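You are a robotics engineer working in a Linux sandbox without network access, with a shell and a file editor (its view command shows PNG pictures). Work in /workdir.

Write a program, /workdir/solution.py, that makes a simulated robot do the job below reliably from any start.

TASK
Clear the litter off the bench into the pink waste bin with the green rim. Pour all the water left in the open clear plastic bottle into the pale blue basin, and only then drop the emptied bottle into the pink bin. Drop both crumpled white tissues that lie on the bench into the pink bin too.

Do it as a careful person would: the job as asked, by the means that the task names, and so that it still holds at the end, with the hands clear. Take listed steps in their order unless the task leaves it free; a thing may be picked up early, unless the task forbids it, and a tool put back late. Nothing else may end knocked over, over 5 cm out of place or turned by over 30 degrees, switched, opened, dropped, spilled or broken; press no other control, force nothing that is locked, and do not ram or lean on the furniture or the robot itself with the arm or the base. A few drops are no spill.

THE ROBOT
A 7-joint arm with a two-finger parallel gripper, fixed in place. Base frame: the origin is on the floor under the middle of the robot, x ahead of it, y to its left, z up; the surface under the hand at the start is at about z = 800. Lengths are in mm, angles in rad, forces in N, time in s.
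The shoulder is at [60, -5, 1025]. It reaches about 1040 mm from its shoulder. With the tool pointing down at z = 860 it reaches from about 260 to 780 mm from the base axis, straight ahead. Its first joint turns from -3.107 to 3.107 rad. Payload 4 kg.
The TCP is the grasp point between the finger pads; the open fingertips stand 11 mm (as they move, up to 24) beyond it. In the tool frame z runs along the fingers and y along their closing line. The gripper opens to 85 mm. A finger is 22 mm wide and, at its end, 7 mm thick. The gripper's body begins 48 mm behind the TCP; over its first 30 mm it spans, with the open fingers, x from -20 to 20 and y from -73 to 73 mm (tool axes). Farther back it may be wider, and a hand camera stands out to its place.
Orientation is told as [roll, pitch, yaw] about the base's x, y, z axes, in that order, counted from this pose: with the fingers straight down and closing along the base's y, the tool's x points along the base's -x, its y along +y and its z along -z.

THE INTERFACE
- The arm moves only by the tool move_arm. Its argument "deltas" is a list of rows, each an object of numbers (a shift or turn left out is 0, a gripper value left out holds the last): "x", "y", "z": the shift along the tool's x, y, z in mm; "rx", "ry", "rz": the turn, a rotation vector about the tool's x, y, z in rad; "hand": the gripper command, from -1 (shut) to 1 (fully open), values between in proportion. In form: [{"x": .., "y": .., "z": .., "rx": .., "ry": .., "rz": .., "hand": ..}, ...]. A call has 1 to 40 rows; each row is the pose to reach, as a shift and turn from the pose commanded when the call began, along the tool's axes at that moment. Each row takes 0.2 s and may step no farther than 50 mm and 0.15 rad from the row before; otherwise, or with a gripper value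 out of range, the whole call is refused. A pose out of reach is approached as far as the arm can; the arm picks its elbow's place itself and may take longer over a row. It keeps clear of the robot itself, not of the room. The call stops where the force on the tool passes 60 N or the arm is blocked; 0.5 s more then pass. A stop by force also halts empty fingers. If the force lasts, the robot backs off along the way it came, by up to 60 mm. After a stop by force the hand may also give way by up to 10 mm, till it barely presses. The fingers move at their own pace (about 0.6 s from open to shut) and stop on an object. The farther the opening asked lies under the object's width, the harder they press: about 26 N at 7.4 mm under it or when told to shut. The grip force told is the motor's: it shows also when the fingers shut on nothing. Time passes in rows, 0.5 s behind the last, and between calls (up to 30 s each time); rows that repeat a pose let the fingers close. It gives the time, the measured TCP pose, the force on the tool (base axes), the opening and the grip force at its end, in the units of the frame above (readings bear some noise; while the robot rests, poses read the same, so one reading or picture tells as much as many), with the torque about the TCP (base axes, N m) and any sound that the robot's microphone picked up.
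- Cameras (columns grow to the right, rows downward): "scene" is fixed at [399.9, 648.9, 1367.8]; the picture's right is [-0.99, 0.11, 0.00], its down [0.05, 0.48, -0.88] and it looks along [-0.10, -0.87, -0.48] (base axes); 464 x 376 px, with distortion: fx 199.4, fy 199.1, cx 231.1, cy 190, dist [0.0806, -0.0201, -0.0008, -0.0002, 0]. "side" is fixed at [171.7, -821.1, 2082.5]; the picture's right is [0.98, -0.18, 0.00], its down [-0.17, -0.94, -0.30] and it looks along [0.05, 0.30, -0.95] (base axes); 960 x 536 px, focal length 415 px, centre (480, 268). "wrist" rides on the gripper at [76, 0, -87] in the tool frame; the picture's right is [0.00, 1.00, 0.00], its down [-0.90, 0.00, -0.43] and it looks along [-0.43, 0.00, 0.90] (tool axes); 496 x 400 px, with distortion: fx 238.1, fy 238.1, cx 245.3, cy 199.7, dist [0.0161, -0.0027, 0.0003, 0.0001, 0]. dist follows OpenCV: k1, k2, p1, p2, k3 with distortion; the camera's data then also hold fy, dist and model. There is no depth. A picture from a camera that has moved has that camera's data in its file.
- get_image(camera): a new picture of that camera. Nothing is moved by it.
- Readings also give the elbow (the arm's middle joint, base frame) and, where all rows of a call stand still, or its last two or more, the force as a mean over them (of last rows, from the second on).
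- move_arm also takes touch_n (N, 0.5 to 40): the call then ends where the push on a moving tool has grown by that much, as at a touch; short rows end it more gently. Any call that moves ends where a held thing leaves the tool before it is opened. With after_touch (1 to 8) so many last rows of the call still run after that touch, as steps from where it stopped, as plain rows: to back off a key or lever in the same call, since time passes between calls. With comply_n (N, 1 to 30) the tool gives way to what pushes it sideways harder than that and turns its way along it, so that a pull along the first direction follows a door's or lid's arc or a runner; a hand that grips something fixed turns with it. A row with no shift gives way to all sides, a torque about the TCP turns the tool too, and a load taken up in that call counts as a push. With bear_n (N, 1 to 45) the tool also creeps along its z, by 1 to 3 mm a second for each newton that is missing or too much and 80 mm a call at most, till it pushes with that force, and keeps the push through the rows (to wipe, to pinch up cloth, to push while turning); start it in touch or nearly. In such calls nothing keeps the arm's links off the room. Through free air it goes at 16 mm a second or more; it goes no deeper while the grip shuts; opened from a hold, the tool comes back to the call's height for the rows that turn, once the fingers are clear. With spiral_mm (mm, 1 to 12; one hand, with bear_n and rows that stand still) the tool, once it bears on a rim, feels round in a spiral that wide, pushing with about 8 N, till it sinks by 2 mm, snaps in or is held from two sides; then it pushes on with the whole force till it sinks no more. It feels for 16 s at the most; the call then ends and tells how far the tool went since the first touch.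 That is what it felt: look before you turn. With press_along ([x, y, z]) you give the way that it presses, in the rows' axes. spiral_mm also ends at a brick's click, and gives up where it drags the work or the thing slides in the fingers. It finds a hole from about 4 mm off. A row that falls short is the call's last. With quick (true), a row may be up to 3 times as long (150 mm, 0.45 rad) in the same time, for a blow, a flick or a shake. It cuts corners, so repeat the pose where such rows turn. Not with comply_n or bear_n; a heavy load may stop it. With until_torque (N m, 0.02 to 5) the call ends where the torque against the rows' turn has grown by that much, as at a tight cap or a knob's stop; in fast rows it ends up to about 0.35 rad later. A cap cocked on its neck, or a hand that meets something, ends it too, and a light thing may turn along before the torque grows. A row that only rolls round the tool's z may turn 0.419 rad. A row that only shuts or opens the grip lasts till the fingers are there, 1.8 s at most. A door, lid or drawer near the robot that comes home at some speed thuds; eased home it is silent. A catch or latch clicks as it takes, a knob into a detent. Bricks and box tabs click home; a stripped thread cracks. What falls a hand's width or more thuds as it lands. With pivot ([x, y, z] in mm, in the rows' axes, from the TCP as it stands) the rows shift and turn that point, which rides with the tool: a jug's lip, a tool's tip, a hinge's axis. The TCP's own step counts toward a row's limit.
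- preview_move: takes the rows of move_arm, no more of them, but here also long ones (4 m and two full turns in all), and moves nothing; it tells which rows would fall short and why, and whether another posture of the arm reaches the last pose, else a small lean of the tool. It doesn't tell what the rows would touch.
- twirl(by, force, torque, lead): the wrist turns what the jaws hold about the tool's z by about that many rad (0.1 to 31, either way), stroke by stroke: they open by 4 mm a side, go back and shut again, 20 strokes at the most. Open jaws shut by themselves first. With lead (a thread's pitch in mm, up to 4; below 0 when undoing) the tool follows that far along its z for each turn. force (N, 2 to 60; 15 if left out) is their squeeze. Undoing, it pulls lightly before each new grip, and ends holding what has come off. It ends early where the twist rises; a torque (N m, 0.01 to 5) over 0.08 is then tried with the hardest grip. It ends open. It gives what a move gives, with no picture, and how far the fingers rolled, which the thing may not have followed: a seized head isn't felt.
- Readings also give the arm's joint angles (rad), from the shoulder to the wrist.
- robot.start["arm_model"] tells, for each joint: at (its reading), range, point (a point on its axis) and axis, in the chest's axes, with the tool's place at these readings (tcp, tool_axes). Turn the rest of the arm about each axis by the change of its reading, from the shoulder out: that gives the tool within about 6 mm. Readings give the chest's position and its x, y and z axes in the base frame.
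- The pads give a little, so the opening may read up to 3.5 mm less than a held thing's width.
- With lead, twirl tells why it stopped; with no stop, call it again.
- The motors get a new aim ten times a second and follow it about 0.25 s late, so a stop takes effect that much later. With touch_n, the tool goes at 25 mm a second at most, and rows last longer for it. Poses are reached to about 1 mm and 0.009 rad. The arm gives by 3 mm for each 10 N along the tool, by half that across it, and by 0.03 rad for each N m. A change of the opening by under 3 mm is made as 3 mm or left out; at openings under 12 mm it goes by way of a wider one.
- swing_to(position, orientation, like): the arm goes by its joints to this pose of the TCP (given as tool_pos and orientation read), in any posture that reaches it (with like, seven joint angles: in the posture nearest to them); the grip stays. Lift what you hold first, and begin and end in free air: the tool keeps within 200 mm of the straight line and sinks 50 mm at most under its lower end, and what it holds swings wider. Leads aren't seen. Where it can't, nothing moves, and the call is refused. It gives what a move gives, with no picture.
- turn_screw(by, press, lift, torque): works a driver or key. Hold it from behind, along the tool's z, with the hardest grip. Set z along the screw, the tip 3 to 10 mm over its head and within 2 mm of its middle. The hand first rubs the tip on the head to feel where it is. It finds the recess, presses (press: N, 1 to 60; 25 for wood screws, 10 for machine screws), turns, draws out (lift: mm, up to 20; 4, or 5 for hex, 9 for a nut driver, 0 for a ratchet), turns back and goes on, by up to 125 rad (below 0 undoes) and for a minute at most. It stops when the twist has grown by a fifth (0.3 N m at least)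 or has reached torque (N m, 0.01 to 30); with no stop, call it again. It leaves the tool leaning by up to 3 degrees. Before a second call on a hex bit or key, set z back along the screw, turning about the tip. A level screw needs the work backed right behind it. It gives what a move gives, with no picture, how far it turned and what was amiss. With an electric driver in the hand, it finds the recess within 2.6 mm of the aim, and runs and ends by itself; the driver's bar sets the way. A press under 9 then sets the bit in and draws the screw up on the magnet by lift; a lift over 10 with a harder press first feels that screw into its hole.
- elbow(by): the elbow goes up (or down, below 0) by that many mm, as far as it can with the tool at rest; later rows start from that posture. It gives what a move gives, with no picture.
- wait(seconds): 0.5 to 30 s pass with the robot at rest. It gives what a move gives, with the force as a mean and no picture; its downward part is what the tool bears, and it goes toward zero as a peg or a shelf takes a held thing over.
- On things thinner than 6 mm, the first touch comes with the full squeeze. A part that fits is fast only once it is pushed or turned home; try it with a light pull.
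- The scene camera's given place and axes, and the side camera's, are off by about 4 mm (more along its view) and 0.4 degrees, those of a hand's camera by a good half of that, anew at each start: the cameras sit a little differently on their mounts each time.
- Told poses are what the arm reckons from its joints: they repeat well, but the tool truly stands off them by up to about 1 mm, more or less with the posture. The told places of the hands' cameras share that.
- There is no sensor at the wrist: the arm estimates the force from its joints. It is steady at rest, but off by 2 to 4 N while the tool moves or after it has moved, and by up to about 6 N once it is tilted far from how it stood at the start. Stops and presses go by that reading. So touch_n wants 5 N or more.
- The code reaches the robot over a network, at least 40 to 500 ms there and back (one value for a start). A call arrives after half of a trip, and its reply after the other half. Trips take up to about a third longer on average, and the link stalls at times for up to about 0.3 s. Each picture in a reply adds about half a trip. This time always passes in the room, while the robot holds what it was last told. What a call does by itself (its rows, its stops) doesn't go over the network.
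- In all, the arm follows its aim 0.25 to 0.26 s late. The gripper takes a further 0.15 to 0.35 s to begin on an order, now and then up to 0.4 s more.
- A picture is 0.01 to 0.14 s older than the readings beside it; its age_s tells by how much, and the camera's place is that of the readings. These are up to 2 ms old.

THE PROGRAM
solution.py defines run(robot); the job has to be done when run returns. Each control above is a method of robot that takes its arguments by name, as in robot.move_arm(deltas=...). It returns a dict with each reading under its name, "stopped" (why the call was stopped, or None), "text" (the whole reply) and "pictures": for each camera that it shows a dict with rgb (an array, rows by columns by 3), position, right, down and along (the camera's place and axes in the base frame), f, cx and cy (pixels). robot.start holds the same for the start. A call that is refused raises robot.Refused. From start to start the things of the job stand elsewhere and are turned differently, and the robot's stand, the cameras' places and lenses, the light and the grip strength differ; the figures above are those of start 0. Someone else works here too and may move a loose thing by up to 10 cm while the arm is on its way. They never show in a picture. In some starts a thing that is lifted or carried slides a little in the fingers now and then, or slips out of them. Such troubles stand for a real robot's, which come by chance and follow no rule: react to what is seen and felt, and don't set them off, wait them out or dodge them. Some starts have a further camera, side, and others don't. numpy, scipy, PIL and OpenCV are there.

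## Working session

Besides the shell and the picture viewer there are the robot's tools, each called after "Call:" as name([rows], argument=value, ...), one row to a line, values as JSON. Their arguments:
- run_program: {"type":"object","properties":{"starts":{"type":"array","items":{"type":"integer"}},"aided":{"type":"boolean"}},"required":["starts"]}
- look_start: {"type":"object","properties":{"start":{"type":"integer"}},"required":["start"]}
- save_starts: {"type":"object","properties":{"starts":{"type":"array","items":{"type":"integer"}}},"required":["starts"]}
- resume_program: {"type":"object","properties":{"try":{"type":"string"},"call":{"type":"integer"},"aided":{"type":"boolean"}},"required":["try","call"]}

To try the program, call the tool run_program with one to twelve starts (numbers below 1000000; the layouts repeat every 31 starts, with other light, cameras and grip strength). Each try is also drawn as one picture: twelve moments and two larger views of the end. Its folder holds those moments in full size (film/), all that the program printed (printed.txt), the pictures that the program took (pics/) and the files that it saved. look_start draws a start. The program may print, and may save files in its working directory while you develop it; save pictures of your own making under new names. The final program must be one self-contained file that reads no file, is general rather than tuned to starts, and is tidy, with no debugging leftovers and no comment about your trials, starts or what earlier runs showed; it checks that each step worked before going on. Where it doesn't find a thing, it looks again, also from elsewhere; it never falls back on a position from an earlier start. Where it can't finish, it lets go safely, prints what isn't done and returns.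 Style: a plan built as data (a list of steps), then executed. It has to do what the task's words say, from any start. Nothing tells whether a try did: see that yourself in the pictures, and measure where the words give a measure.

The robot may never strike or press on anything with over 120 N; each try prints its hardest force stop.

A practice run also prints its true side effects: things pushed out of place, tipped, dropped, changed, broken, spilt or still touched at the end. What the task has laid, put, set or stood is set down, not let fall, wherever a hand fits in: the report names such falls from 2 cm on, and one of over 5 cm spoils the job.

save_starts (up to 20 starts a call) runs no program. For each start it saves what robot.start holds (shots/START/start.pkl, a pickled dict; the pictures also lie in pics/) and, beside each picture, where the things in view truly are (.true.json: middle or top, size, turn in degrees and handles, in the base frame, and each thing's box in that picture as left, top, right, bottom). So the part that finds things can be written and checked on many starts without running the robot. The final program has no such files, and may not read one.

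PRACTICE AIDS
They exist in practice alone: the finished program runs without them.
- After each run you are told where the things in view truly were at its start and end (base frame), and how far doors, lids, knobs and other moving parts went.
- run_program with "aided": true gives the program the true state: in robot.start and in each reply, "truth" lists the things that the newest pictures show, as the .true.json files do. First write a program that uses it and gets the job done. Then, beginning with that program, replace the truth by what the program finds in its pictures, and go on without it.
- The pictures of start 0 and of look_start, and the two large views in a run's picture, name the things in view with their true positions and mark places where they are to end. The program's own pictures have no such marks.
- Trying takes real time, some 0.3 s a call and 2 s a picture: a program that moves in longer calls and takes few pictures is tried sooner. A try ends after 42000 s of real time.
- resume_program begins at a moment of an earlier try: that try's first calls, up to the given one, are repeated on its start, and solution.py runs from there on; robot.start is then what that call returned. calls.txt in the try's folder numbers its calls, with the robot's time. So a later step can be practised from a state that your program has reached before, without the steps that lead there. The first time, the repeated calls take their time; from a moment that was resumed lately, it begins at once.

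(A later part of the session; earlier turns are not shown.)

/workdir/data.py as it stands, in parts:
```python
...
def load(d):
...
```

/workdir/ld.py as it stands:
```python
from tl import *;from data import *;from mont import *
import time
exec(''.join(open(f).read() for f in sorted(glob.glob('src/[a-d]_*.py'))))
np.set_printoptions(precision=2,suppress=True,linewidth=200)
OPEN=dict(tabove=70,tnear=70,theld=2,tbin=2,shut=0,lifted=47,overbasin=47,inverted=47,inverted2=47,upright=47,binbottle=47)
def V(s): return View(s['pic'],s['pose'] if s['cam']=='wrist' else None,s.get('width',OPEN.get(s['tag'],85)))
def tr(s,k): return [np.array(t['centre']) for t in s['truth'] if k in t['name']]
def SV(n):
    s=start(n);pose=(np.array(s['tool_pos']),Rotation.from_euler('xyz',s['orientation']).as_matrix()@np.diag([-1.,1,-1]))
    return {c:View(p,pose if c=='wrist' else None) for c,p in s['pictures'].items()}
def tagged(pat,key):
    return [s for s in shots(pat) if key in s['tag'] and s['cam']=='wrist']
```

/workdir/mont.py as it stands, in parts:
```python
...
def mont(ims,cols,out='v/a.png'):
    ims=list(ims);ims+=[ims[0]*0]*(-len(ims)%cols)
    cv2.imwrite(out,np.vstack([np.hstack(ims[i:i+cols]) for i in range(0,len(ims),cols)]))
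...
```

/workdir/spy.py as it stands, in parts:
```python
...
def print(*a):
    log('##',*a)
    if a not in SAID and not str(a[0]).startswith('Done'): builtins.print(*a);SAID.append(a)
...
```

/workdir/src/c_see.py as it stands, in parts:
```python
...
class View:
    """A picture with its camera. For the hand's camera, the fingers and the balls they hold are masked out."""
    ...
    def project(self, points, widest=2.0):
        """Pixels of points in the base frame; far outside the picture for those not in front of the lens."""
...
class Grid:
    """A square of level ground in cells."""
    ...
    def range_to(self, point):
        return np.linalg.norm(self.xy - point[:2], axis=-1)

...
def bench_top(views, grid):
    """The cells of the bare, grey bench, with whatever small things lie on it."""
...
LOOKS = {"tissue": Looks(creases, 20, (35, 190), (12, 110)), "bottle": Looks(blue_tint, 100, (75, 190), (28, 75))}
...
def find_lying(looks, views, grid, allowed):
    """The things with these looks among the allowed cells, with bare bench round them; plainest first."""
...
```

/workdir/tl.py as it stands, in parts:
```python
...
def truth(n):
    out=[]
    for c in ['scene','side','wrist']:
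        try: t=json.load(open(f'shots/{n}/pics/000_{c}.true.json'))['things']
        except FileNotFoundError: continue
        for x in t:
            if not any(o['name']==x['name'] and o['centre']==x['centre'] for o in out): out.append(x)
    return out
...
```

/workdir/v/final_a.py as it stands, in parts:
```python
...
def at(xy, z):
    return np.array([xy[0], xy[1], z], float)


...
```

View /workdir/v/a.png

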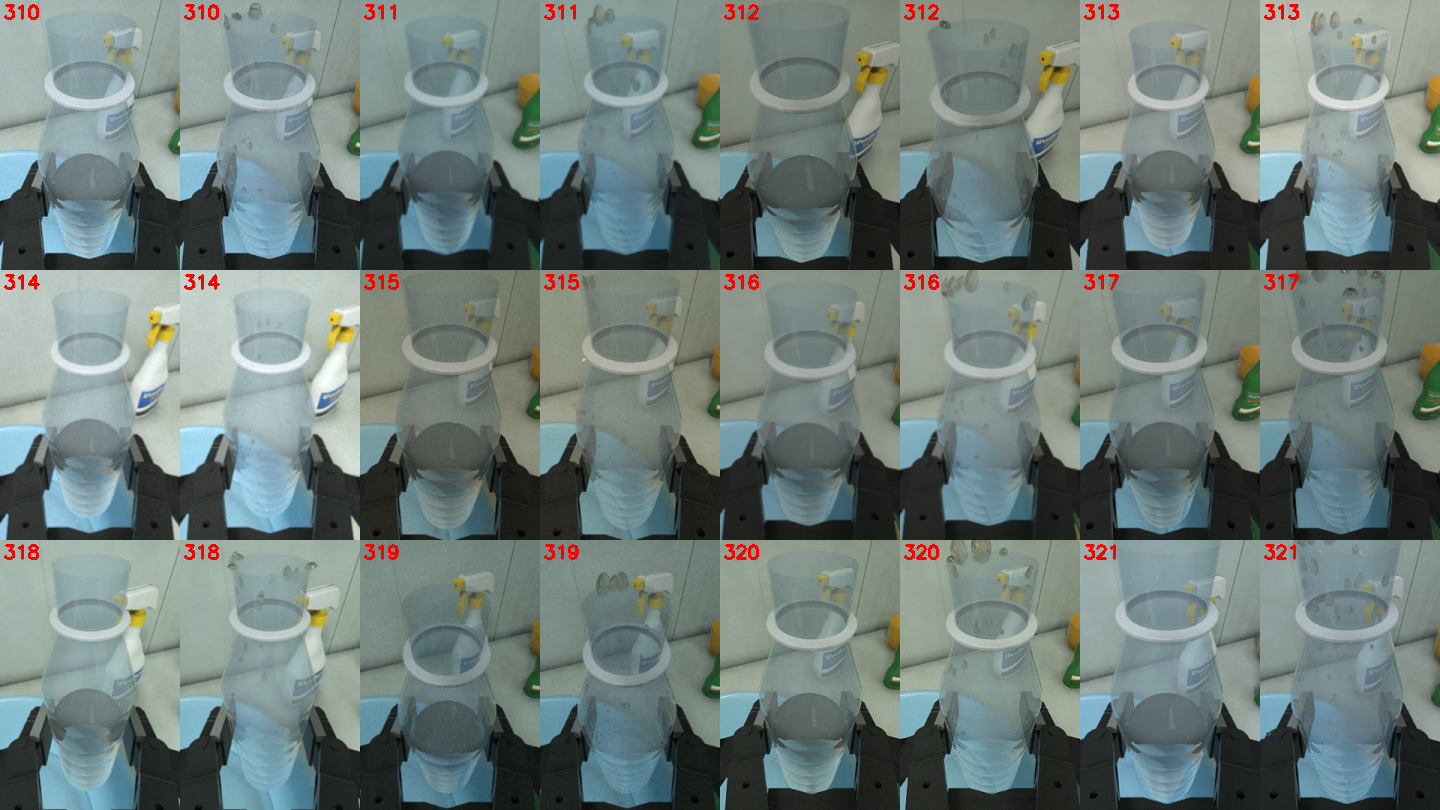

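View /workdir/runs/014_start317/film.png

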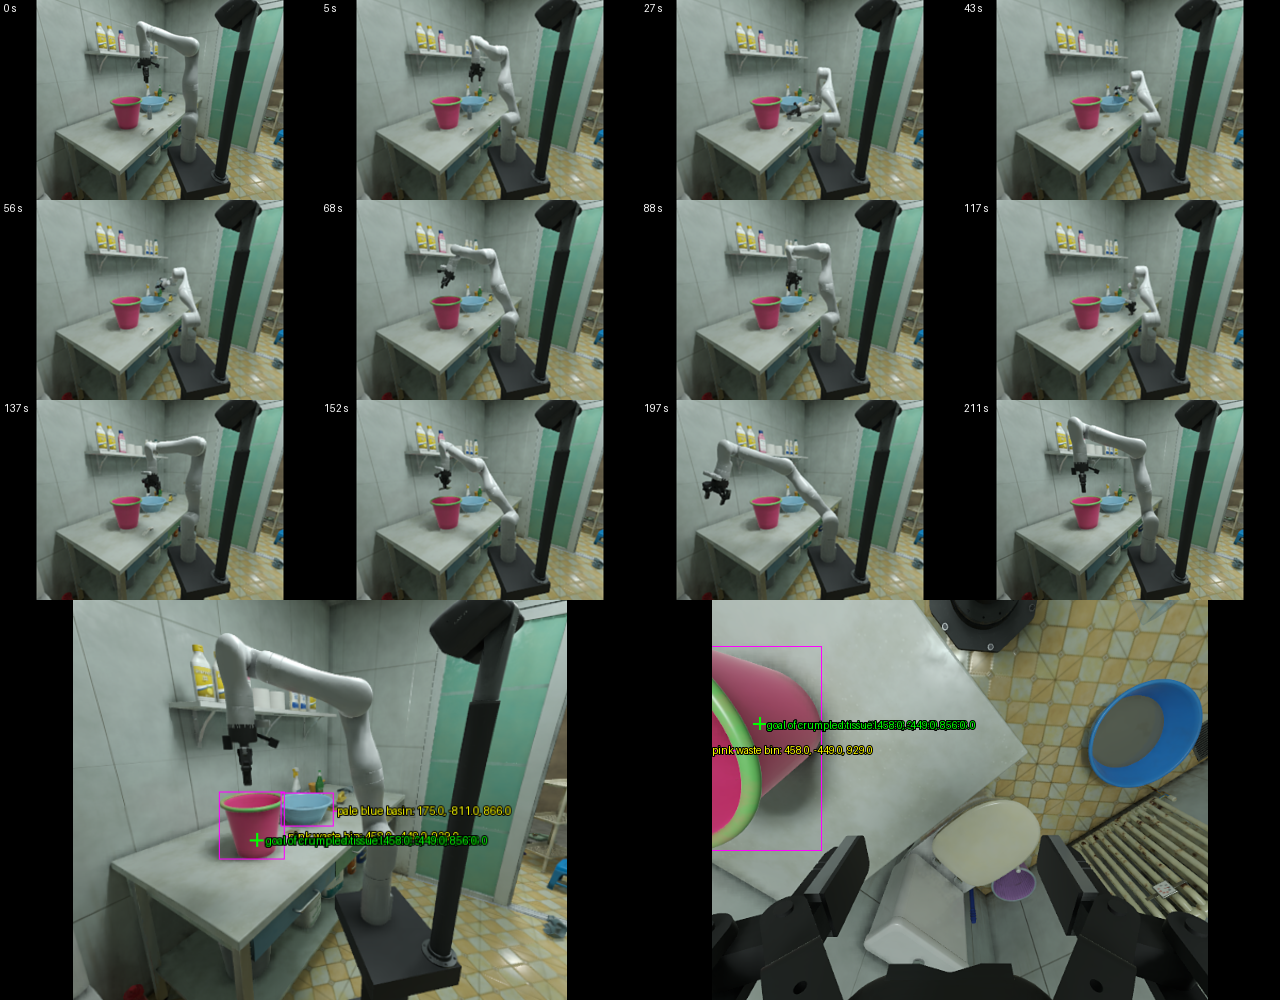

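```bash
cd /workdir && python3 - <<'EOF'
import glob,re,json,numpy as np
from tl import truth
for d in sorted(glob.glob('runs/01[1-3]*')):
    for l in open(d+'/out.txt'):
        if l.startswith('    find_lying') and 'emptied' not in l:
            f=[(int(s),v,int(e)) for s,v,e in re.findall(r'\[(\d+) \[(.*?)\] err (\d+)\]',l) if int(e)>60]
            if f and 'pinch_up' in l: print('CLOSE',d[5:],f)
            elif f and '112' not in d: print('survey',d[5:],[(s,[round(float(x)) for x in v.split()]) for s,v,e in f if s>55])if any(s>55 for s,v,e in f) else None
print()
for d in sorted(glob.glob('runs/014*')):
    T=[np.array(x['centre'][:2]) for x in truth(int(d.split('start')[1])%31) if 'tissue' in x['name']]
    out=[]
    for f in sorted(glob.glob(d+'/pics/*_wrist.json')):
        c=json.load(open(f));M=np.column_stack([c['right'],c['down'],c['along']]);R=M@np.column_stack([[0,1,0],[-.9018,0,-.4321],[-.4321,0,.9018]]).T;p=np.array(c['position'])-R@[76,0,-87]
        if R[2,2]<-.7 and p[2]<1110 and min(np.linalg.norm(p[:2]-t) for t in T)>70: out.append(p.round().astype(int).tolist())
    print(d[5:],out)
EOF
```

```text
survey 012_start105 [(62, [795, -104])]
survey 012_start108 [(83, [751, -106])]
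survey 012_start109 [(60, [710, -158])]
survey 012_start111 [(65, [736, -127])]
CLOSE 013_start114 [(45, ' 183. -426.', 255)]

014_start310 []
014_start311 []
014_start312 [[743, -142, 1100]]
014_start313 []
014_start314 []
014_start315 [[724, -142, 1101]]
014_start316 [[716, -147, 1101]]
014_start317 [[732, -159, 1101]]
014_start318 []
014_start319 [[757, -124, 1100]]
014_start320 []
014_start321 []
```

```bash
cd /workdir && cat > t_f.py <<'EOF'
from ld import *
ims=[]
for d in sorted(glob.glob('runs/014*')):
    TT=truth(int(d.split('start')[1])%31);T=[np.array(x['centre'][:2]) for x in TT if 'tissue' in x['name']];G=lambda k:np.array([x for x in TT if k in x['name']][0]['centre'][:2])
    for f in sorted(glob.glob(d+'/pics/*_wrist.json')):
        c=json.load(open(f));M=np.column_stack([c['right'],c['down'],c['along']]);R=M@np.column_stack([[0,1,0],[-.9018,0,-.4321],[-.4321,0,.9018]]).T;p=np.array(c['position'])-R@[76,0,-87]
        if R[2,2]<-.7 and p[2]<1110 and min(np.linalg.norm(p[:2]-t) for t in T)>70:
            c['rgb']=cv2.imread(f[:-5]+'.png')[:,:,::-1].copy();v=View(c,(p,R));g=Grid(p,240,2.);r=g.range_to(np.array([60,0]))
            ok=bench_top([v],g)&(r<780)&(g.range_to(G('bin'))>95)
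            print(d[5:],[(round(t.strength),t.centre.round()) for t in find_lying(LOOKS['tissue']._replace(least=3),[v],g,ok)])
            im=c['rgb'][:,:,::-1].copy();cv2.circle(im,tuple(v.project(at(p,800)[None])[0].astype(int).tolist()),25,(0,0,255),1);ims.append(im)
mont(ims[:3],3)
EOF
python3 t_f.py
```

```text
014_start312 [(8, array([643., -85.]))]
014_start315 []
014_start316 []
014_start317 []
014_start319 []
```

View /workdir/v/a.png

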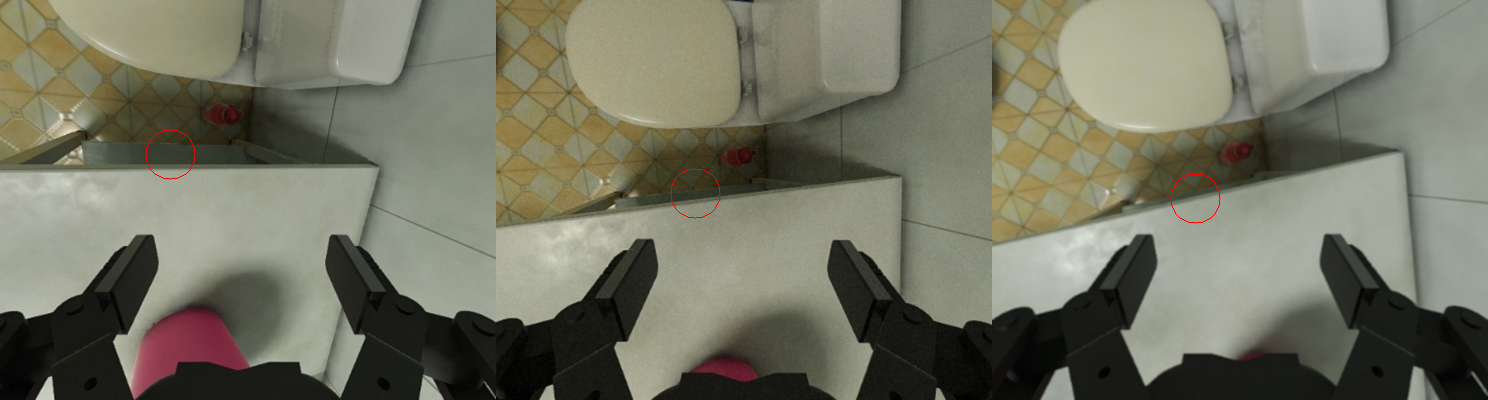

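Call:
run_program(starts=[322,323,324,325,326,327,328,329,330])

```text
start 322: the program ran to its end; ended at 189 s after 90 calls; force stops 0; side effects: none; picture: runs/015_start322/film.png
truly, at the start (base frame, mm): empty water bottle middle [243.0, -379.0, 879.0], turned -116.0 degrees; pale blue basin middle [211.0, -776.0, 866.0], turned -135.0 degrees; pink waste bin middle [570.0, -348.0, 929.0], turned 68.0 degrees; crumpled tissue middle [331.0, -249.0, 812.0], its own corners [[323.0, -272.0, 805.0], [272.0, -281.0, 823.0], [370.0, -202.0, 819.0], [378.0, -211.0, 800.0]], 26% lying open; crumpled tissue middle [20.0, -552.0, 812.0], its own corners [[73.0, -536.0, 808.0], [48.0, -512.0, 816.0], [-36.0, -553.0, 816.0], [-1.0, -608.0, 800.0]], 35% lying open
truly, at the end (base frame, mm): empty water bottle middle [567.0, -343.0, 829.0], turned -89.0 degrees; pale blue basin middle [211.0, -776.0, 866.0], turned -135.0 degrees; pink waste bin middle [571.0, -348.0, 929.0], turned 68.0 degrees; crumpled tissue middle [598.0, -385.0, 826.0], its own corners [[569.0, -379.0, 839.0], [544.0, -422.0, 820.0], [655.0, -373.0, 836.0], [649.0, -356.0, 842.0]], 23% lying open; crumpled tissue middle [560.0, -393.0, 811.0], its own corners [[611.0, -381.0, 804.0], [606.0, -399.0, 814.0], [524.0, -398.0, 843.0], [505.0, -385.0, 804.0]], 24% lying open
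truly, parts that move: blue bench drawer slides from 0 (shut) to 330 (open) mm: 0 at the start, 0 to 0 on the way, 0 at the end; green bench drawer slides from 0 (shut) to 330 (open) mm: 0 at the start, 0 to 0 on the way, 0 at the end; spray bottle trigger turns from 0 (shut) to 20 (open) degrees: -0 at the start, -0 to -0 on the way, -0 at the end; cream cleaner flip lid turns from 0 (shut) to 150 (open) degrees: -0 at the start, -0 to -0 on the way, -0 at the end; second cream cleaner flip lid turns from 0 (shut) to 150 (open) degrees: -0 at the start, -0 to -0 on the way, -0 at the end
Done: the water is in the basin; the bottle and both tissues are in the bin.

start 323: the program ran to its end; ended at 203 s after 86 calls; force stops 0; side effects: none; picture: runs/015_start323/film.png
truly, at the start (base frame, mm): empty water bottle middle [316.0, -511.0, 879.0], turned 13.0 degrees; pale blue basin middle [165.0, -770.0, 866.0], turned 49.0 degrees; pink waste bin middle [484.0, -376.0, 929.0], turned 51.0 degrees; crumpled tissue middle [260.0, -249.0, 812.0], its own corners [[253.0, -272.0, 805.0], [201.0, -281.0, 823.0], [299.0, -202.0, 819.0], [307.0, -211.0, 800.0]], 26% lying open; crumpled tissue middle [-51.0, -552.0, 812.0], its own corners [[2.0, -536.0, 808.0], [-23.0, -512.0, 816.0], [-107.0, -553.0, 816.0], [-71.0, -608.0, 800.0]], 35% lying open
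truly, at the end (base frame, mm): empty water bottle middle [483.0, -361.0, 829.0], turned -72.0 degrees; pale blue basin middle [165.0, -770.0, 866.0], turned 49.0 degrees; pink waste bin middle [484.0, -376.0, 929.0], turned 51.0 degrees; crumpled tissue middle [446.0, -369.0, 855.0], its own corners [[451.0, -344.0, 853.0], [413.0, -318.0, 874.0], [466.0, -426.0, 852.0], [474.0, -409.0, 827.0]], 20% lying open; crumpled tissue middle [469.0, -418.0, 818.0], its own corners [[520.0, -435.0, 813.0], [509.0, -400.0, 831.0], [429.0, -406.0, 836.0], [442.0, -449.0, 835.0]], 28% lying open
truly, parts that move: spray bottle trigger turns from 0 (shut) to 20 (open) degrees: -0 at the start, -0 to -0 on the way, -0 at the end
Done: the water is in the basin; the bottle and both tissues are in the bin.

start 324: the program ran to its end; ended at 189 s after 91 calls; force stops 0; side effects: none; picture: runs/015_start324/film.png
truly, at the start (base frame, mm): empty water bottle middle [119.0, -396.0, 879.0], turned -154.0 degrees; pale blue basin middle [198.0, -754.0, 866.0], turned -151.0 degrees; pink waste bin middle [516.0, -365.0, 929.0], turned 133.0 degrees; crumpled tissue middle [260.0, -249.0, 812.0], its own corners [[253.0, -272.0, 805.0], [201.0, -281.0, 823.0], [299.0, -202.0, 819.0], [307.0, -211.0, 800.0]], 26% lying open; crumpled tissue middle [-51.0, -552.0, 812.0], its own corners [[2.0, -536.0, 808.0], [-23.0, -512.0, 816.0], [-107.0, -553.0, 816.0], [-71.0, -608.0, 800.0]], 35% lying open
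truly, at the end (base frame, mm): empty water bottle middle [518.0, -348.0, 829.0], turned -95.0 degrees; pale blue basin middle [198.0, -754.0, 866.0], turned -151.0 degrees; pink waste bin middle [516.0, -366.0, 929.0], turned 133.0 degrees; crumpled tissue middle [477.0, -389.0, 824.0], its own corners [[464.0, -376.0, 826.0], [429.0, -385.0, 848.0], [533.0, -410.0, 819.0], [536.0, -384.0, 823.0]], 21% lying open; crumpled tissue middle [508.0, -387.0, 809.0], its own corners [[561.0, -384.0, 805.0], [543.0, -398.0, 824.0], [473.0, -391.0, 824.0], [464.0, -378.0, 804.0]], 24% lying open
truly, parts that move: blue bench drawer slides from 0 (shut) to 330 (open) mm: 0 at the start, 0 to 0 on the way, 0 at the end; green bench drawer slides from 0 (shut) to 330 (open) mm: 0 at the start, 0 to 0 on the way, 0 at the end; spray bottle trigger turns from 0 (shut) to 20 (open) degrees: -0 at the start, -0 to -0 on the way, -0 at the end; cream cleaner flip lid turns from 0 (shut) to 150 (open) degrees: -0 at the start, -0 to -0 on the way, -0 at the end; second cream cleaner flip lid turns from 0 (shut) to 150 (open) degrees: -0 at the start, -0 to -0 on the way, -0 at the end
Done: the water is in the basin; the bottle and both tissues are in the bin.

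start 325: the program ran to its end; ended at 193 s after 96 calls; force stops 0; side effects: none; picture: runs/015_start325/film.png
truly, at the start (base frame, mm): empty water bottle middle [134.0, -318.0, 879.0], turned -101.0 degrees; pale blue basin middle [213.0, -722.0, 866.0], turned 156.0 degrees; pink waste bin middle [482.0, -373.0, 929.0], turned 31.0 degrees; crumpled tissue middle [260.0, -249.0, 812.0], its own corners [[253.0, -272.0, 805.0], [201.0, -281.0, 823.0], [299.0, -202.0, 819.0], [307.0, -211.0, 800.0]], 26% lying open; crumpled tissue middle [-51.0, -552.0, 812.0], its own corners [[2.0, -536.0, 808.0], [-23.0, -512.0, 816.0], [-107.0, -553.0, 816.0], [-71.0, -608.0, 800.0]], 35% lying open
truly, at the end (base frame, mm): empty water bottle middle [477.0, -393.0, 828.0], turned -111.0 degrees; pale blue basin middle [213.0, -722.0, 866.0], turned 156.0 degrees; pink waste bin middle [483.0, -373.0, 929.0], turned 31.0 degrees; crumpled tissue middle [452.0, -340.0, 824.0], its own corners [[435.0, -330.0, 835.0], [400.0, -354.0, 819.0], [509.0, -344.0, 816.0], [507.0, -359.0, 833.0]], 18% lying open; crumpled tissue middle [499.0, -353.0, 813.0], its own corners [[543.0, -380.0, 827.0], [542.0, -354.0, 814.0], [463.0, -328.0, 804.0], [443.0, -350.0, 815.0]], 25% lying open
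truly, parts that move: blue bench drawer slides from 0 (shut) to 330 (open) mm: 0 at the start, 0 to 0 on the way, 0 at the end; spray bottle trigger turns from 0 (shut) to 20 (open) degrees: -0 at the start, -0 to -0 on the way, -0 at the end; cream cleaner flip lid turns from 0 (shut) to 150 (open) degrees: -0 at the start, -0 to -0 on the way, -0 at the end; second cream cleaner flip lid turns from 0 (shut) to 150 (open) degrees: -0 at the start, -0 to -0 on the way, -0 at the end; conditioner bottle flip lid turns from 0 (shut) to 150 (open) degrees: -0 at the start, -0 to -0 on the way, -0 at the end
Done: the water is in the basin; the bottle and both tissues are in the bin.

start 326: the program ran to its end; ended at 230 s after 99 calls; force stops 0; side effects: none; picture: runs/015_start326/film.png
truly, at the start (base frame, mm): empty water bottle middle [85.0, -346.0, 879.0], turned -175.0 degrees; pale blue basin middle [133.0, -793.0, 866.0], turned -54.0 degrees; pink waste bin middle [464.0, -423.0, 929.0], turned -105.0 degrees; crumpled tissue middle [225.0, -284.0, 812.0], its own corners [[217.0, -307.0, 805.0], [166.0, -316.0, 823.0], [264.0, -237.0, 819.0], [272.0, -246.0, 800.0]], 26% lying open; crumpled tissue middle [-86.0, -587.0, 812.0], its own corners [[-33.0, -571.0, 808.0], [-58.0, -548.0, 816.0], [-142.0, -589.0, 816.0], [-107.0, -643.0, 800.0]], 35% lying open
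truly, at the end (base frame, mm): empty water bottle middle [461.0, -444.0, 828.0], turned -105.0 degrees; pale blue basin middle [133.0, -793.0, 866.0], turned -54.0 degrees; pink waste bin middle [465.0, -423.0, 929.0], turned -105.0 degrees; crumpled tissue middle [453.0, -392.0, 814.0], its own corners [[412.0, -365.0, 808.0], [415.0, -352.0, 834.0], [504.0, -399.0, 812.0], [506.0, -418.0, 804.0]], 22% lying open; crumpled tissue middle [478.0, -392.0, 826.0], its own corners [[529.0, -403.0, 830.0], [523.0, -395.0, 804.0], [435.0, -371.0, 828.0], [437.0, -395.0, 862.0]], 21% lying open
truly, parts that move: blue bench drawer slides from 0 (shut) to 330 (open) mm: 0 at the start, 0 to 0 on the way, 0 at the end; green bench drawer slides from 0 (shut) to 330 (open) mm: 0 at the start, 0 to 0 on the way, 0 at the end; spray bottle trigger turns from 0 (shut) to 20 (open) degrees: -0 at the start, -0 to -0 on the way, -0 at the end
Done: the water is in the basin; the bottle and both tissues are in the bin.

start 327: the program ran to its end; ended at 187 s after 91 calls; force stops 0; side effects: none; picture: runs/015_start327/film.png
truly, at the start (base frame, mm): empty water bottle middle [197.0, -489.0, 879.0], turned 43.0 degrees; pale blue basin middle [140.0, -776.0, 866.0], turned -135.0 degrees; pink waste bin middle [434.0, -396.0, 929.0], turned -135.0 degrees; crumpled tissue middle [260.0, -249.0, 812.0], its own corners [[253.0, -272.0, 805.0], [201.0, -281.0, 823.0], [299.0, -202.0, 819.0], [307.0, -211.0, 800.0]], 26% lying open; crumpled tissue middle [-51.0, -552.0, 812.0], its own corners [[2.0, -536.0, 808.0], [-23.0, -512.0, 816.0], [-107.0, -553.0, 816.0], [-71.0, -608.0, 800.0]], 35% lying open
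truly, at the end (base frame, mm): empty water bottle middle [428.0, -415.0, 829.0], turned 66.0 degrees; pale blue basin middle [140.0, -776.0, 866.0], turned -135.0 degrees; pink waste bin middle [435.0, -396.0, 929.0], turned -135.0 degrees; crumpled tissue middle [437.0, -371.0, 824.0], its own corners [[414.0, -367.0, 816.0], [393.0, -327.0, 836.0], [492.0, -392.0, 822.0], [485.0, -397.0, 805.0]], 19% lying open; crumpled tissue middle [444.0, -363.0, 813.0], its own corners [[492.0, -385.0, 814.0], [486.0, -361.0, 817.0], [403.0, -337.0, 804.0], [389.0, -367.0, 812.0]], 24% lying open
truly, parts that move: blue bench drawer slides from 0 (shut) to 330 (open) mm: 0 at the start, 0 to 0 on the way, 0 at the end; green bench drawer slides from 0 (shut) to 330 (open) mm: 0 at the start, 0 to 0 on the way, 0 at the end; spray bottle trigger turns from 0 (shut) to 20 (open) degrees: -0 at the start, -0 to -0 on the way, -0 at the end; cream cleaner flip lid turns from 0 (shut) to 150 (open) degrees: -0 at the start, -0 to -0 on the way, -0 at the end; second cream cleaner flip lid turns from 0 (shut) to 150 (open) degrees: -0 at the start, -0 to -0 on the way, -0 at the end; conditioner bottle flip lid turns from 0 (shut) to 150 (open) degrees: -0 at the start, -0 to -0 on the way, -0 at the end
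Done: the water is in the basin; the bottle and both tissues are in the bin.

start 328: the program ran to its end; ended at 218 s after 98 calls; force stops 0; side effects: none; picture: runs/015_start328/film.png
truly, at the start (base frame, mm): empty water bottle middle [94.0, -374.0, 879.0], turned -83.0 degrees; pale blue basin middle [172.0, -818.0, 866.0], turned -45.0 degrees; pink waste bin middle [482.0, -406.0, 929.0], turned -173.0 degrees; crumpled tissue middle [260.0, -249.0, 812.0], its own corners [[253.0, -272.0, 805.0], [201.0, -281.0, 823.0], [299.0, -202.0, 819.0], [307.0, -211.0, 800.0]], 26% lying open; crumpled tissue middle [-51.0, -552.0, 812.0], its own corners [[2.0, -536.0, 808.0], [-23.0, -512.0, 816.0], [-107.0, -553.0, 816.0], [-71.0, -608.0, 800.0]], 35% lying open
truly, at the end (base frame, mm): empty water bottle middle [487.0, -394.0, 829.0], turned -99.0 degrees; pale blue basin middle [172.0, -818.0, 866.0], turned -45.0 degrees; pink waste bin middle [483.0, -406.0, 929.0], turned -173.0 degrees; crumpled tissue middle [471.0, -460.0, 819.0], its own corners [[449.0, -458.0, 838.0], [414.0, -458.0, 826.0], [526.0, -481.0, 813.0], [529.0, -465.0, 829.0]], 18% lying open; crumpled tissue middle [485.0, -435.0, 811.0], its own corners [[538.0, -438.0, 805.0], [524.0, -457.0, 817.0], [443.0, -445.0, 817.0], [437.0, -405.0, 804.0]], 25% lying open
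truly, parts that move: blue bench drawer slides from 0 (shut) to 330 (open) mm: 0 at the start, 0 to 0 on the way, 0 at the end; spray bottle trigger turns from 0 (shut) to 20 (open) degrees: -0 at the start, -0 to -0 on the way, -0 at the end
Done: the water is in the basin; the bottle and both tissues are in the bin.

start 329: the program ran to its end; ended at 215 s after 94 calls; force stops 0; side effects: none; picture: runs/015_start329/film.png
truly, at the start (base frame, mm): empty water bottle middle [101.0, -474.0, 879.0], turned 28.0 degrees; pale blue basin middle [140.0, -776.0, 866.0], turned -135.0 degrees; pink waste bin middle [433.0, -451.0, 929.0], turned -174.0 degrees; crumpled tissue middle [260.0, -249.0, 812.0], its own corners [[253.0, -272.0, 805.0], [201.0, -281.0, 823.0], [299.0, -202.0, 819.0], [307.0, -211.0, 800.0]], 26% lying open; crumpled tissue middle [-51.0, -552.0, 812.0], its own corners [[2.0, -536.0, 808.0], [-23.0, -512.0, 816.0], [-107.0, -553.0, 816.0], [-71.0, -608.0, 800.0]], 35% lying open
truly, at the end (base frame, mm): empty water bottle middle [438.0, -452.0, 829.0], turned 77.0 degrees; pale blue basin middle [140.0, -776.0, 866.0], turned -135.0 degrees; pink waste bin middle [433.0, -451.0, 929.0], turned -174.0 degrees; crumpled tissue middle [450.0, -407.0, 814.0], its own corners [[428.0, -403.0, 805.0], [421.0, -368.0, 807.0], [504.0, -416.0, 821.0], [503.0, -433.0, 804.0]], 22% lying open; crumpled tissue middle [429.0, -491.0, 811.0], its own corners [[480.0, -500.0, 804.0], [462.0, -515.0, 825.0], [394.0, -489.0, 837.0], [385.0, -455.0, 804.0]], 25% lying open
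truly, parts that move: spray bottle trigger turns from 0 (shut) to 20 (open) degrees: -0 at the start, -0 to -0 on the way, -0 at the end
Done: the water is in the basin; the bottle and both tissues are in the bin.

start 330: the program ran to its end; ended at 193 s after 91 calls; force stops 0; side effects: none; picture: runs/015_start330/film.png
truly, at the start (base frame, mm): empty water bottle middle [209.0, -370.0, 879.0], turned 65.0 degrees; pale blue basin middle [282.0, -694.0, 866.0], turned -36.0 degrees; pink waste bin middle [570.0, -293.0, 929.0], turned -24.0 degrees; crumpled tissue middle [295.0, -214.0, 812.0], its own corners [[288.0, -236.0, 805.0], [236.0, -245.0, 823.0], [335.0, -167.0, 819.0], [343.0, -175.0, 800.0]], 26% lying open; crumpled tissue middle [-15.0, -517.0, 812.0], its own corners [[37.0, -501.0, 808.0], [13.0, -477.0, 816.0], [-72.0, -518.0, 816.0], [-36.0, -572.0, 800.0]], 35% lying open
truly, at the end (base frame, mm): empty water bottle middle [570.0, -272.0, 828.0], turned 96.0 degrees; pale blue basin middle [282.0, -694.0, 866.0], turned -36.0 degrees; pink waste bin middle [571.0, -293.0, 929.0], turned -24.0 degrees; crumpled tissue middle [547.0, -311.0, 820.0], its own corners [[528.0, -302.0, 811.0], [492.0, -321.0, 853.0], [606.0, -303.0, 833.0], [603.0, -297.0, 805.0]], 21% lying open; crumpled tissue middle [585.0, -328.0, 812.0], its own corners [[637.0, -327.0, 804.0], [624.0, -339.0, 831.0], [545.0, -337.0, 832.0], [534.0, -306.0, 804.0]], 24% lying open
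truly, parts that move: spray bottle trigger turns from 0 (shut) to 20 (open) degrees: -0 at the start, -0 to -0 on the way, -0 at the end; second cream cleaner flip lid turns from 0 (shut) to 150 (open) degrees: -0 at the start, -0 to -0 on the way, -0 at the end
Done: the water is in the basin; the bottle and both tissues are in the bin.
```

Call:
run_program(starts=[331,332,333,334,335,336,337,338,339,340])

```text
start 331: the program ran to its end; ended at 188 s after 89 calls; force stops 0; side effects: none; picture: runs/016_start331/film.png
truly, at the start (base frame, mm): empty water bottle middle [105.0, -494.0, 879.0], turned -125.0 degrees; pale blue basin middle [265.0, -768.0, 866.0], turned -47.0 degrees; pink waste bin middle [527.0, -414.0, 929.0], turned 38.0 degrees; crumpled tissue middle [295.0, -284.0, 812.0], its own corners [[288.0, -307.0, 805.0], [236.0, -316.0, 823.0], [335.0, -237.0, 819.0], [343.0, -246.0, 800.0]], 26% lying open; crumpled tissue middle [-15.0, -587.0, 812.0], its own corners [[37.0, -571.0, 808.0], [13.0, -548.0, 816.0], [-72.0, -589.0, 816.0], [-36.0, -643.0, 800.0]], 35% lying open
truly, at the end (base frame, mm): empty water bottle middle [529.0, -396.0, 829.0], turned -92.0 degrees; pale blue basin middle [265.0, -768.0, 866.0], turned -47.0 degrees; pink waste bin middle [527.0, -414.0, 929.0], turned 38.0 degrees; crumpled tissue middle [509.0, -441.0, 826.0], its own corners [[497.0, -447.0, 813.0], [451.0, -441.0, 812.0], [562.0, -421.0, 848.0], [566.0, -427.0, 831.0]], 18% lying open; crumpled tissue middle [536.0, -454.0, 815.0], its own corners [[589.0, -449.0, 805.0], [568.0, -425.0, 828.0], [487.0, -433.0, 811.0], [508.0, -496.0, 808.0]], 26% lying open
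truly, parts that move: green bench drawer slides from 0 (shut) to 330 (open) mm: 0 at the start, 0 to 0 on the way, 0 at the end; blue bench drawer slides from 0 (shut) to 330 (open) mm: 0 at the start, 0 to 0 on the way, 0 at the end; spray bottle trigger turns from 0 (shut) to 20 (open) degrees: -0 at the start, -0 to -0 on the way, -0 at the end; cream cleaner flip lid turns from 0 (shut) to 150 (open) degrees: -0 at the start, -0 to -0 on the way, -0 at the end
Done: the water is in the basin; the bottle and both tissues are in the bin.

start 332: the program ran to its end; ended at 233 s after 90 calls; force stops 0; side effects: none; picture: runs/016_start332/film.png
truly, at the start (base frame, mm): empty water bottle middle [196.0, -387.0, 879.0], turned -51.0 degrees; pale blue basin middle [182.0, -816.0, 866.0], turned 136.0 degrees; pink waste bin middle [526.0, -355.0, 929.0], turned -161.0 degrees; crumpled tissue middle [260.0, -249.0, 812.0], its own corners [[253.0, -272.0, 805.0], [201.0, -281.0, 823.0], [299.0, -202.0, 819.0], [307.0, -211.0, 800.0]], 26% lying open; crumpled tissue middle [-51.0, -552.0, 812.0], its own corners [[2.0, -536.0, 808.0], [-23.0, -512.0, 816.0], [-107.0, -553.0, 816.0], [-71.0, -608.0, 800.0]], 35% lying open
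truly, at the end (base frame, mm): empty water bottle middle [531.0, -354.0, 829.0], turned -92.0 degrees; pale blue basin middle [182.0, -816.0, 866.0], turned 136.0 degrees; pink waste bin middle [527.0, -355.0, 929.0], turned -161.0 degrees; crumpled tissue middle [533.0, -308.0, 814.0], its own corners [[514.0, -318.0, 809.0], [472.0, -290.0, 816.0], [592.0, -309.0, 809.0], [585.0, -331.0, 826.0]], 21% lying open; crumpled tissue middle [524.0, -387.0, 812.0], its own corners [[577.0, -380.0, 805.0], [564.0, -398.0, 826.0], [490.0, -402.0, 837.0], [472.0, -367.0, 804.0]], 26% lying open
truly, parts that move: blue bench drawer slides from 0 (shut) to 330 (open) mm: 0 at the start, 0 to 0 on the way, 0 at the end; green bench drawer slides from 0 (shut) to 330 (open) mm: 0 at the start, 0 to 0 on the way, 0 at the end; spray bottle trigger turns from 0 (shut) to 20 (open) degrees: -0 at the start, -0 to -0 on the way, -0 at the end
Done: the water is in the basin; the bottle and both tissues are in the bin.

start 333: the program ran to its end; ended at 212 s after 95 calls; force stops 0; side effects: none; picture: runs/016_start333/film.png
truly, at the start (base frame, mm): empty water bottle middle [331.0, -247.0, 879.0], turned -81.0 degrees; pale blue basin middle [663.0, -397.0, 866.0], turned -101.0 degrees; pink waste bin middle [582.0, 71.0, 929.0], turned -78.0 degrees; crumpled tissue middle [310.0, 8.0, 812.0], its own corners [[321.0, -13.0, 805.0], [290.0, -56.0, 823.0], [305.0, 69.0, 819.0], [316.0, 68.0, 800.0]], 26% lying open; crumpled tissue middle [304.0, -426.0, 812.0], its own corners [[330.0, -378.0, 808.0], [296.0, -378.0, 816.0], [265.0, -467.0, 816.0], [329.0, -480.0, 800.0]], 35% lying open
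truly, at the end (base frame, mm): empty water bottle middle [588.0, 63.0, 829.0], turned -55.0 degrees; pale blue basin middle [663.0, -397.0, 866.0], turned -101.0 degrees; pink waste bin middle [583.0, 71.0, 929.0], turned -78.0 degrees; crumpled tissue middle [540.0, 100.0, 824.0], its own corners [[541.0, 75.0, 825.0], [499.0, 56.0, 812.0], [560.0, 148.0, 805.0], [583.0, 140.0, 810.0]], 25% lying open; crumpled tissue middle [570.0, 107.0, 814.0], its own corners [[618.0, 125.0, 828.0], [598.0, 140.0, 814.0], [526.0, 96.0, 804.0], [533.0, 65.0, 813.0]], 25% lying open
truly, parts that move: spray bottle trigger turns from 0 (shut) to 20 (open) degrees: -0 at the start, -0 to -0 on the way, -0 at the end
Done: the water is in the basin; the bottle and both tissues are in the bin.

start 334: the program ran to its end; ended at 182 s after 87 calls; force stops 0; side effects: none; picture: runs/016_start334/film.png
truly, at the start (base frame, mm): empty water bottle middle [133.0, -511.0, 879.0], turned 152.0 degrees; pale blue basin middle [266.0, -730.0, 866.0], turned -43.0 degrees; pink waste bin middle [553.0, -400.0, 929.0], turned 115.0 degrees; crumpled tissue middle [295.0, -284.0, 812.0], its own corners [[288.0, -307.0, 805.0], [236.0, -316.0, 823.0], [335.0, -237.0, 819.0], [343.0, -246.0, 800.0]], 26% lying open; crumpled tissue middle [-15.0, -587.0, 812.0], its own corners [[37.0, -571.0, 808.0], [13.0, -548.0, 816.0], [-72.0, -589.0, 816.0], [-36.0, -643.0, 800.0]], 35% lying open
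truly, at the end (base frame, mm): empty water bottle middle [553.0, -413.0, 829.0], turned -99.0 degrees; pale blue basin middle [266.0, -730.0, 866.0], turned -43.0 degrees; pink waste bin middle [554.0, -400.0, 929.0], turned 115.0 degrees; crumpled tissue middle [547.0, -456.0, 828.0], its own corners [[526.0, -443.0, 843.0], [491.0, -463.0, 840.0], [604.0, -471.0, 831.0], [605.0, -448.0, 842.0]], 22% lying open; crumpled tissue middle [564.0, -450.0, 810.0], its own corners [[616.0, -438.0, 805.0], [609.0, -454.0, 821.0], [530.0, -469.0, 813.0], [510.0, -438.0, 804.0]], 25% lying open
truly, parts that move: spray bottle trigger turns from 0 (shut) to 20 (open) degrees: -0 at the start, -0 to -0 on the way, -0 at the end; cream cleaner flip lid turns from 0 (shut) to 150 (open) degrees: -0 at the start, -0 to -0 on the way, -0 at the end; second cream cleaner flip lid turns from 0 (shut) to 150 (open) degrees: -0 at the start, -0 to -0 on the way, -0 at the end; green bench drawer slides from 0 (shut) to 330 (open) mm: 0 at the start, 0 to 0 on the way, 0 at the end
Done: the water is in the basin; the bottle and both tissues are in the bin.

start 335: the program ran to its end; ended at 187 s after 91 calls; force stops 0; side effects: none; picture: runs/016_start335/film.png
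truly, at the start (base frame, mm): empty water bottle middle [113.0, -473.0, 879.0], turned -69.0 degrees; pale blue basin middle [194.0, -819.0, 866.0], turned 43.0 degrees; pink waste bin middle [506.0, -368.0, 929.0], turned -33.0 degrees; crumpled tissue middle [260.0, -249.0, 812.0], its own corners [[253.0, -272.0, 805.0], [201.0, -281.0, 823.0], [299.0, -202.0, 819.0], [307.0, -211.0, 800.0]], 26% lying open; crumpled tissue middle [-51.0, -552.0, 812.0], its own corners [[2.0, -536.0, 808.0], [-23.0, -512.0, 816.0], [-107.0, -553.0, 816.0], [-71.0, -608.0, 800.0]], 35% lying open
truly, at the end (base frame, mm): empty water bottle middle [509.0, -348.0, 828.0], turned -93.0 degrees; pale blue basin middle [194.0, -819.0, 866.0], turned 43.0 degrees; pink waste bin middle [507.0, -368.0, 929.0], turned -33.0 degrees; crumpled tissue middle [480.0, -386.0, 828.0], its own corners [[456.0, -373.0, 818.0], [422.0, -387.0, 850.0], [536.0, -388.0, 847.0], [536.0, -373.0, 812.0]], 20% lying open; crumpled tissue middle [520.0, -398.0, 816.0], its own corners [[566.0, -424.0, 811.0], [562.0, -384.0, 826.0], [489.0, -371.0, 829.0], [471.0, -422.0, 805.0]], 25% lying open
truly, parts that move: green bench drawer slides from 0 (shut) to 330 (open) mm: 0 at the start, 0 to 0 on the way, 0 at the end; blue bench drawer slides from 0 (shut) to 330 (open) mm: 0 at the start, 0 to 0 on the way, 0 at the end; spray bottle trigger turns from 0 (shut) to 20 (open) degrees: -0 at the start, -0 to -0 on the way, -0 at the end; cream cleaner flip lid turns from 0 (shut) to 150 (open) degrees: -0 at the start, -0 to -0 on the way, -0 at the end; second cream cleaner flip lid turns from 0 (shut) to 150 (open) degrees: -0 at the start, -0 to -0 on the way, -0 at the end
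Done: the water is in the basin; the bottle and both tissues are in the bin.

start 336: the program ran to its end; ended at 212 s after 90 calls; force stops 0; side effects: none; picture: runs/016_start336/film.png
truly, at the start (base frame, mm): empty water bottle middle [236.0, -347.0, 879.0], turned 92.0 degrees; pale blue basin middle [255.0, -745.0, 866.0], turned 40.0 degrees; pink waste bin middle [613.0, -327.0, 929.0], turned -179.0 degrees; crumpled tissue middle [331.0, -249.0, 812.0], its own corners [[323.0, -272.0, 805.0], [272.0, -281.0, 823.0], [370.0, -202.0, 819.0], [378.0, -211.0, 800.0]], 26% lying open; crumpled tissue middle [20.0, -552.0, 812.0], its own corners [[73.0, -536.0, 808.0], [48.0, -512.0, 816.0], [-36.0, -553.0, 816.0], [-1.0, -608.0, 800.0]], 35% lying open
truly, at the end (base frame, mm): empty water bottle middle [612.0, -322.0, 829.0], turned 98.0 degrees; pale blue basin middle [255.0, -745.0, 866.0], turned 40.0 degrees; pink waste bin middle [614.0, -327.0, 929.0], turned -179.0 degrees; crumpled tissue middle [603.0, -360.0, 826.0], its own corners [[591.0, -364.0, 818.0], [543.0, -363.0, 811.0], [656.0, -339.0, 847.0], [660.0, -346.0, 824.0]], 18% lying open; crumpled tissue middle [636.0, -367.0, 815.0], its own corners [[682.0, -344.0, 804.0], [669.0, -343.0, 832.0], [604.0, -359.0, 820.0], [628.0, -410.0, 807.0]], 25% lying open
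truly, parts that move: blue bench drawer slides from 0 (shut) to 330 (open) mm: 0 at the start, 0 to 0 on the way, 0 at the end; green bench drawer slides from 0 (shut) to 330 (open) mm: 0 at the start, 0 to 0 on the way, 0 at the end; spray bottle trigger turns from 0 (shut) to 20 (open) degrees: -0 at the start, -0 to -0 on the way, -0 at the end; cream cleaner flip lid turns from 0 (shut) to 150 (open) degrees: -0 at the start, -0 to -0 on the way, -0 at the end; second cream cleaner flip lid turns from 0 (shut) to 150 (open) degrees: -0 at the start, -0 to -0 on the way, -0 at the end
Done: the water is in the basin; the bottle and both tissues are in the bin.

start 337: the program ran to its end; ended at 214 s after 89 calls; force stops 0; side effects: none; picture: runs/016_start337/film.png
truly, at the start (base frame, mm): empty water bottle middle [151.0, -406.0, 879.0], turned 4.0 degrees; pale blue basin middle [105.0, -826.0, 866.0], turned 136.0 degrees; pink waste bin middle [334.0, -518.0, 929.0], turned -137.0 degrees; crumpled tissue middle [225.0, -284.0, 812.0], its own corners [[217.0, -307.0, 805.0], [166.0, -316.0, 823.0], [264.0, -237.0, 819.0], [272.0, -246.0, 800.0]], 26% lying open; crumpled tissue middle [-86.0, -587.0, 812.0], its own corners [[-33.0, -571.0, 808.0], [-58.0, -548.0, 816.0], [-142.0, -589.0, 816.0], [-107.0, -643.0, 800.0]], 35% lying open
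truly, at the end (base frame, mm): empty water bottle middle [336.0, -510.0, 829.0], turned 61.0 degrees; pale blue basin middle [105.0, -826.0, 866.0], turned 136.0 degrees; pink waste bin middle [334.0, -518.0, 929.0], turned -137.0 degrees; crumpled tissue middle [292.0, -555.0, 822.0], its own corners [[284.0, -540.0, 840.0], [248.0, -534.0, 840.0], [333.0, -594.0, 804.0], [337.0, -593.0, 823.0]], 16% lying open; crumpled tissue middle [300.0, -538.0, 815.0], its own corners [[336.0, -579.0, 810.0], [346.0, -544.0, 821.0], [275.0, -504.0, 829.0], [252.0, -541.0, 818.0]], 24% lying open
truly, parts that move: blue bench drawer slides from 0 (shut) to 330 (open) mm: 0 at the start, 0 to 0 on the way, 0 at the end; green bench drawer slides from 0 (shut) to 330 (open) mm: 0 at the start, 0 to 0 on the way, 0 at the end; spray bottle trigger turns from 0 (shut) to 20 (open) degrees: -0 at the start, -0 to -0 on the way, -0 at the end
Done: the water is in the basin; the bottle and both tissues are in the bin.

start 338: the program ran to its end; ended at 255 s after 106 calls; force stops 0; side effects: none; picture: runs/016_start338/film.png
truly, at the start (base frame, mm): empty water bottle middle [390.0, -66.0, 879.0], turned -100.0 degrees; pale blue basin middle [621.0, -365.0, 866.0], turned 108.0 degrees; pink waste bin middle [524.0, 197.0, 929.0], turned -1.0 degrees; crumpled tissue middle [310.0, 58.0, 812.0], its own corners [[321.0, 37.0, 805.0], [290.0, -6.0, 823.0], [305.0, 119.0, 819.0], [316.0, 118.0, 800.0]], 26% lying open; crumpled tissue middle [305.0, -376.0, 812.0], its own corners [[330.0, -328.0, 808.0], [296.0, -328.0, 816.0], [265.0, -417.0, 816.0], [329.0, -430.0, 800.0]], 35% lying open
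truly, at the end (base frame, mm): empty water bottle middle [541.0, 186.0, 828.0], turned -41.0 degrees; pale blue basin middle [621.0, -365.0, 866.0], turned 108.0 degrees; pink waste bin middle [525.0, 198.0, 929.0], turned -1.0 degrees; crumpled tissue middle [477.0, 202.0, 820.0], its own corners [[488.0, 180.0, 821.0], [467.0, 146.0, 804.0], [466.0, 253.0, 804.0], [500.0, 257.0, 813.0]], 26% lying open; crumpled tissue middle [514.0, 228.0, 814.0], its own corners [[550.0, 266.0, 824.0], [522.0, 269.0, 813.0], [482.0, 204.0, 804.0], [498.0, 174.0, 824.0]], 25% lying open
truly, parts that move: conditioner bottle flip lid turns from 0 (shut) to 150 (open) degrees: -0 at the start, -0 to -0 on the way, -0 at the end; blue bench drawer slides from 0 (shut) to 330 (open) mm: 0 at the start, 0 to 0 on the way, 0 at the end; green bench drawer slides from 0 (shut) to 330 (open) mm: 0 at the start, 0 to 0 on the way, 0 at the end; spray bottle trigger turns from 0 (shut) to 20 (open) degrees: -0 at the start, -0 to -0 on the way, -0 at the end
Done: the water is in the basin; the bottle and both tissues are in the bin.

start 339: the program ran to its end; ended at 210 s after 91 calls; force stops 0; side effects: none; picture: runs/016_start339/film.png
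truly, at the start (base frame, mm): empty water bottle middle [85.0, -402.0, 879.0], turned -61.0 degrees; pale blue basin middle [225.0, -710.0, 866.0], turned -53.0 degrees; pink waste bin middle [508.0, -404.0, 929.0], turned 110.0 degrees; crumpled tissue middle [295.0, -214.0, 812.0], its own corners [[288.0, -236.0, 805.0], [236.0, -245.0, 823.0], [335.0, -167.0, 819.0], [343.0, -175.0, 800.0]], 26% lying open; crumpled tissue middle [-15.0, -517.0, 812.0], its own corners [[37.0, -501.0, 808.0], [13.0, -477.0, 816.0], [-72.0, -518.0, 816.0], [-36.0, -572.0, 800.0]], 35% lying open
truly, at the end (base frame, mm): empty water bottle middle [515.0, -401.0, 829.0], turned -100.0 degrees; pale blue basin middle [225.0, -710.0, 866.0], turned -53.0 degrees; pink waste bin middle [509.0, -405.0, 929.0], turned 110.0 degrees; crumpled tissue middle [511.0, -448.0, 823.0], its own corners [[496.0, -450.0, 840.0], [454.0, -472.0, 826.0], [567.0, -460.0, 809.0], [569.0, -435.0, 827.0]], 19% lying open; crumpled tissue middle [498.0, -451.0, 810.0], its own corners [[548.0, -465.0, 805.0], [531.0, -471.0, 828.0], [458.0, -450.0, 826.0], [455.0, -417.0, 810.0]], 24% lying open
truly, parts that move: spray bottle trigger turns from 0 (shut) to 20 (open) degrees: -0 at the start, -0 to -0 on the way, -0 at the end; second cream cleaner flip lid turns from 0 (shut) to 150 (open) degrees: -0 at the start, -0 to -0 on the way, -0 at the end; conditioner bottle flip lid turns from 0 (shut) to 150 (open) degrees: -0 at the start, -0 to -0 on the way, -0 at the end
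Done: the water is in the basin; the bottle and both tissues are in the bin.

start 340: the program ran to its end; ended at 216 s after 101 calls; force stops 0; side effects: none; picture: runs/016_start340/film.png
truly, at the start (base frame, mm): empty water bottle middle [437.0, -175.0, 879.0], turned -17.0 degrees; pale blue basin middle [646.0, -431.0, 866.0], turned 8.0 degrees; pink waste bin middle [582.0, 142.0, 929.0], turned 140.0 degrees; crumpled tissue middle [310.0, 8.0, 812.0], its own corners [[321.0, -13.0, 805.0], [290.0, -56.0, 823.0], [305.0, 69.0, 819.0], [316.0, 68.0, 800.0]], 26% lying open; crumpled tissue middle [305.0, -426.0, 812.0], its own corners [[330.0, -378.0, 808.0], [296.0, -378.0, 816.0], [265.0, -467.0, 816.0], [329.0, -480.0, 800.0]], 35% lying open
truly, at the end (base frame, mm): empty water bottle middle [583.0, 138.0, 829.0], turned -38.0 degrees; pale blue basin middle [646.0, -431.0, 866.0], turned 8.0 degrees; pink waste bin middle [582.0, 142.0, 929.0], turned 140.0 degrees; crumpled tissue middle [536.0, 160.0, 815.0], its own corners [[529.0, 144.0, 823.0], [521.0, 102.0, 804.0], [568.0, 205.0, 804.0], [568.0, 210.0, 814.0]], 23% lying open; crumpled tissue middle [564.0, 165.0, 825.0], its own corners [[608.0, 198.0, 838.0], [573.0, 206.0, 825.0], [530.0, 141.0, 829.0], [552.0, 112.0, 857.0]], 25% lying open
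truly, parts that move: spray bottle trigger turns from 0 (shut) to 20 (open) degrees: -0 at the start, -0 to -0 on the way, -0 at the end; cream cleaner flip lid turns from 0 (shut) to 150 (open) degrees: -0 at the start, -0 to -0 on the way, -0 at the end; second cream cleaner flip lid turns from 0 (shut) to 150 (open) degrees: -0 at the start, -0 to -0 on the way, -0 at the end; conditioner bottle flip lid turns from 0 (shut) to 150 (open) degrees: -0 at the start, -0 to -0 on the way, -0 at the end
Done: the water is in the basin; the bottle and both tissues are in the bin.
```

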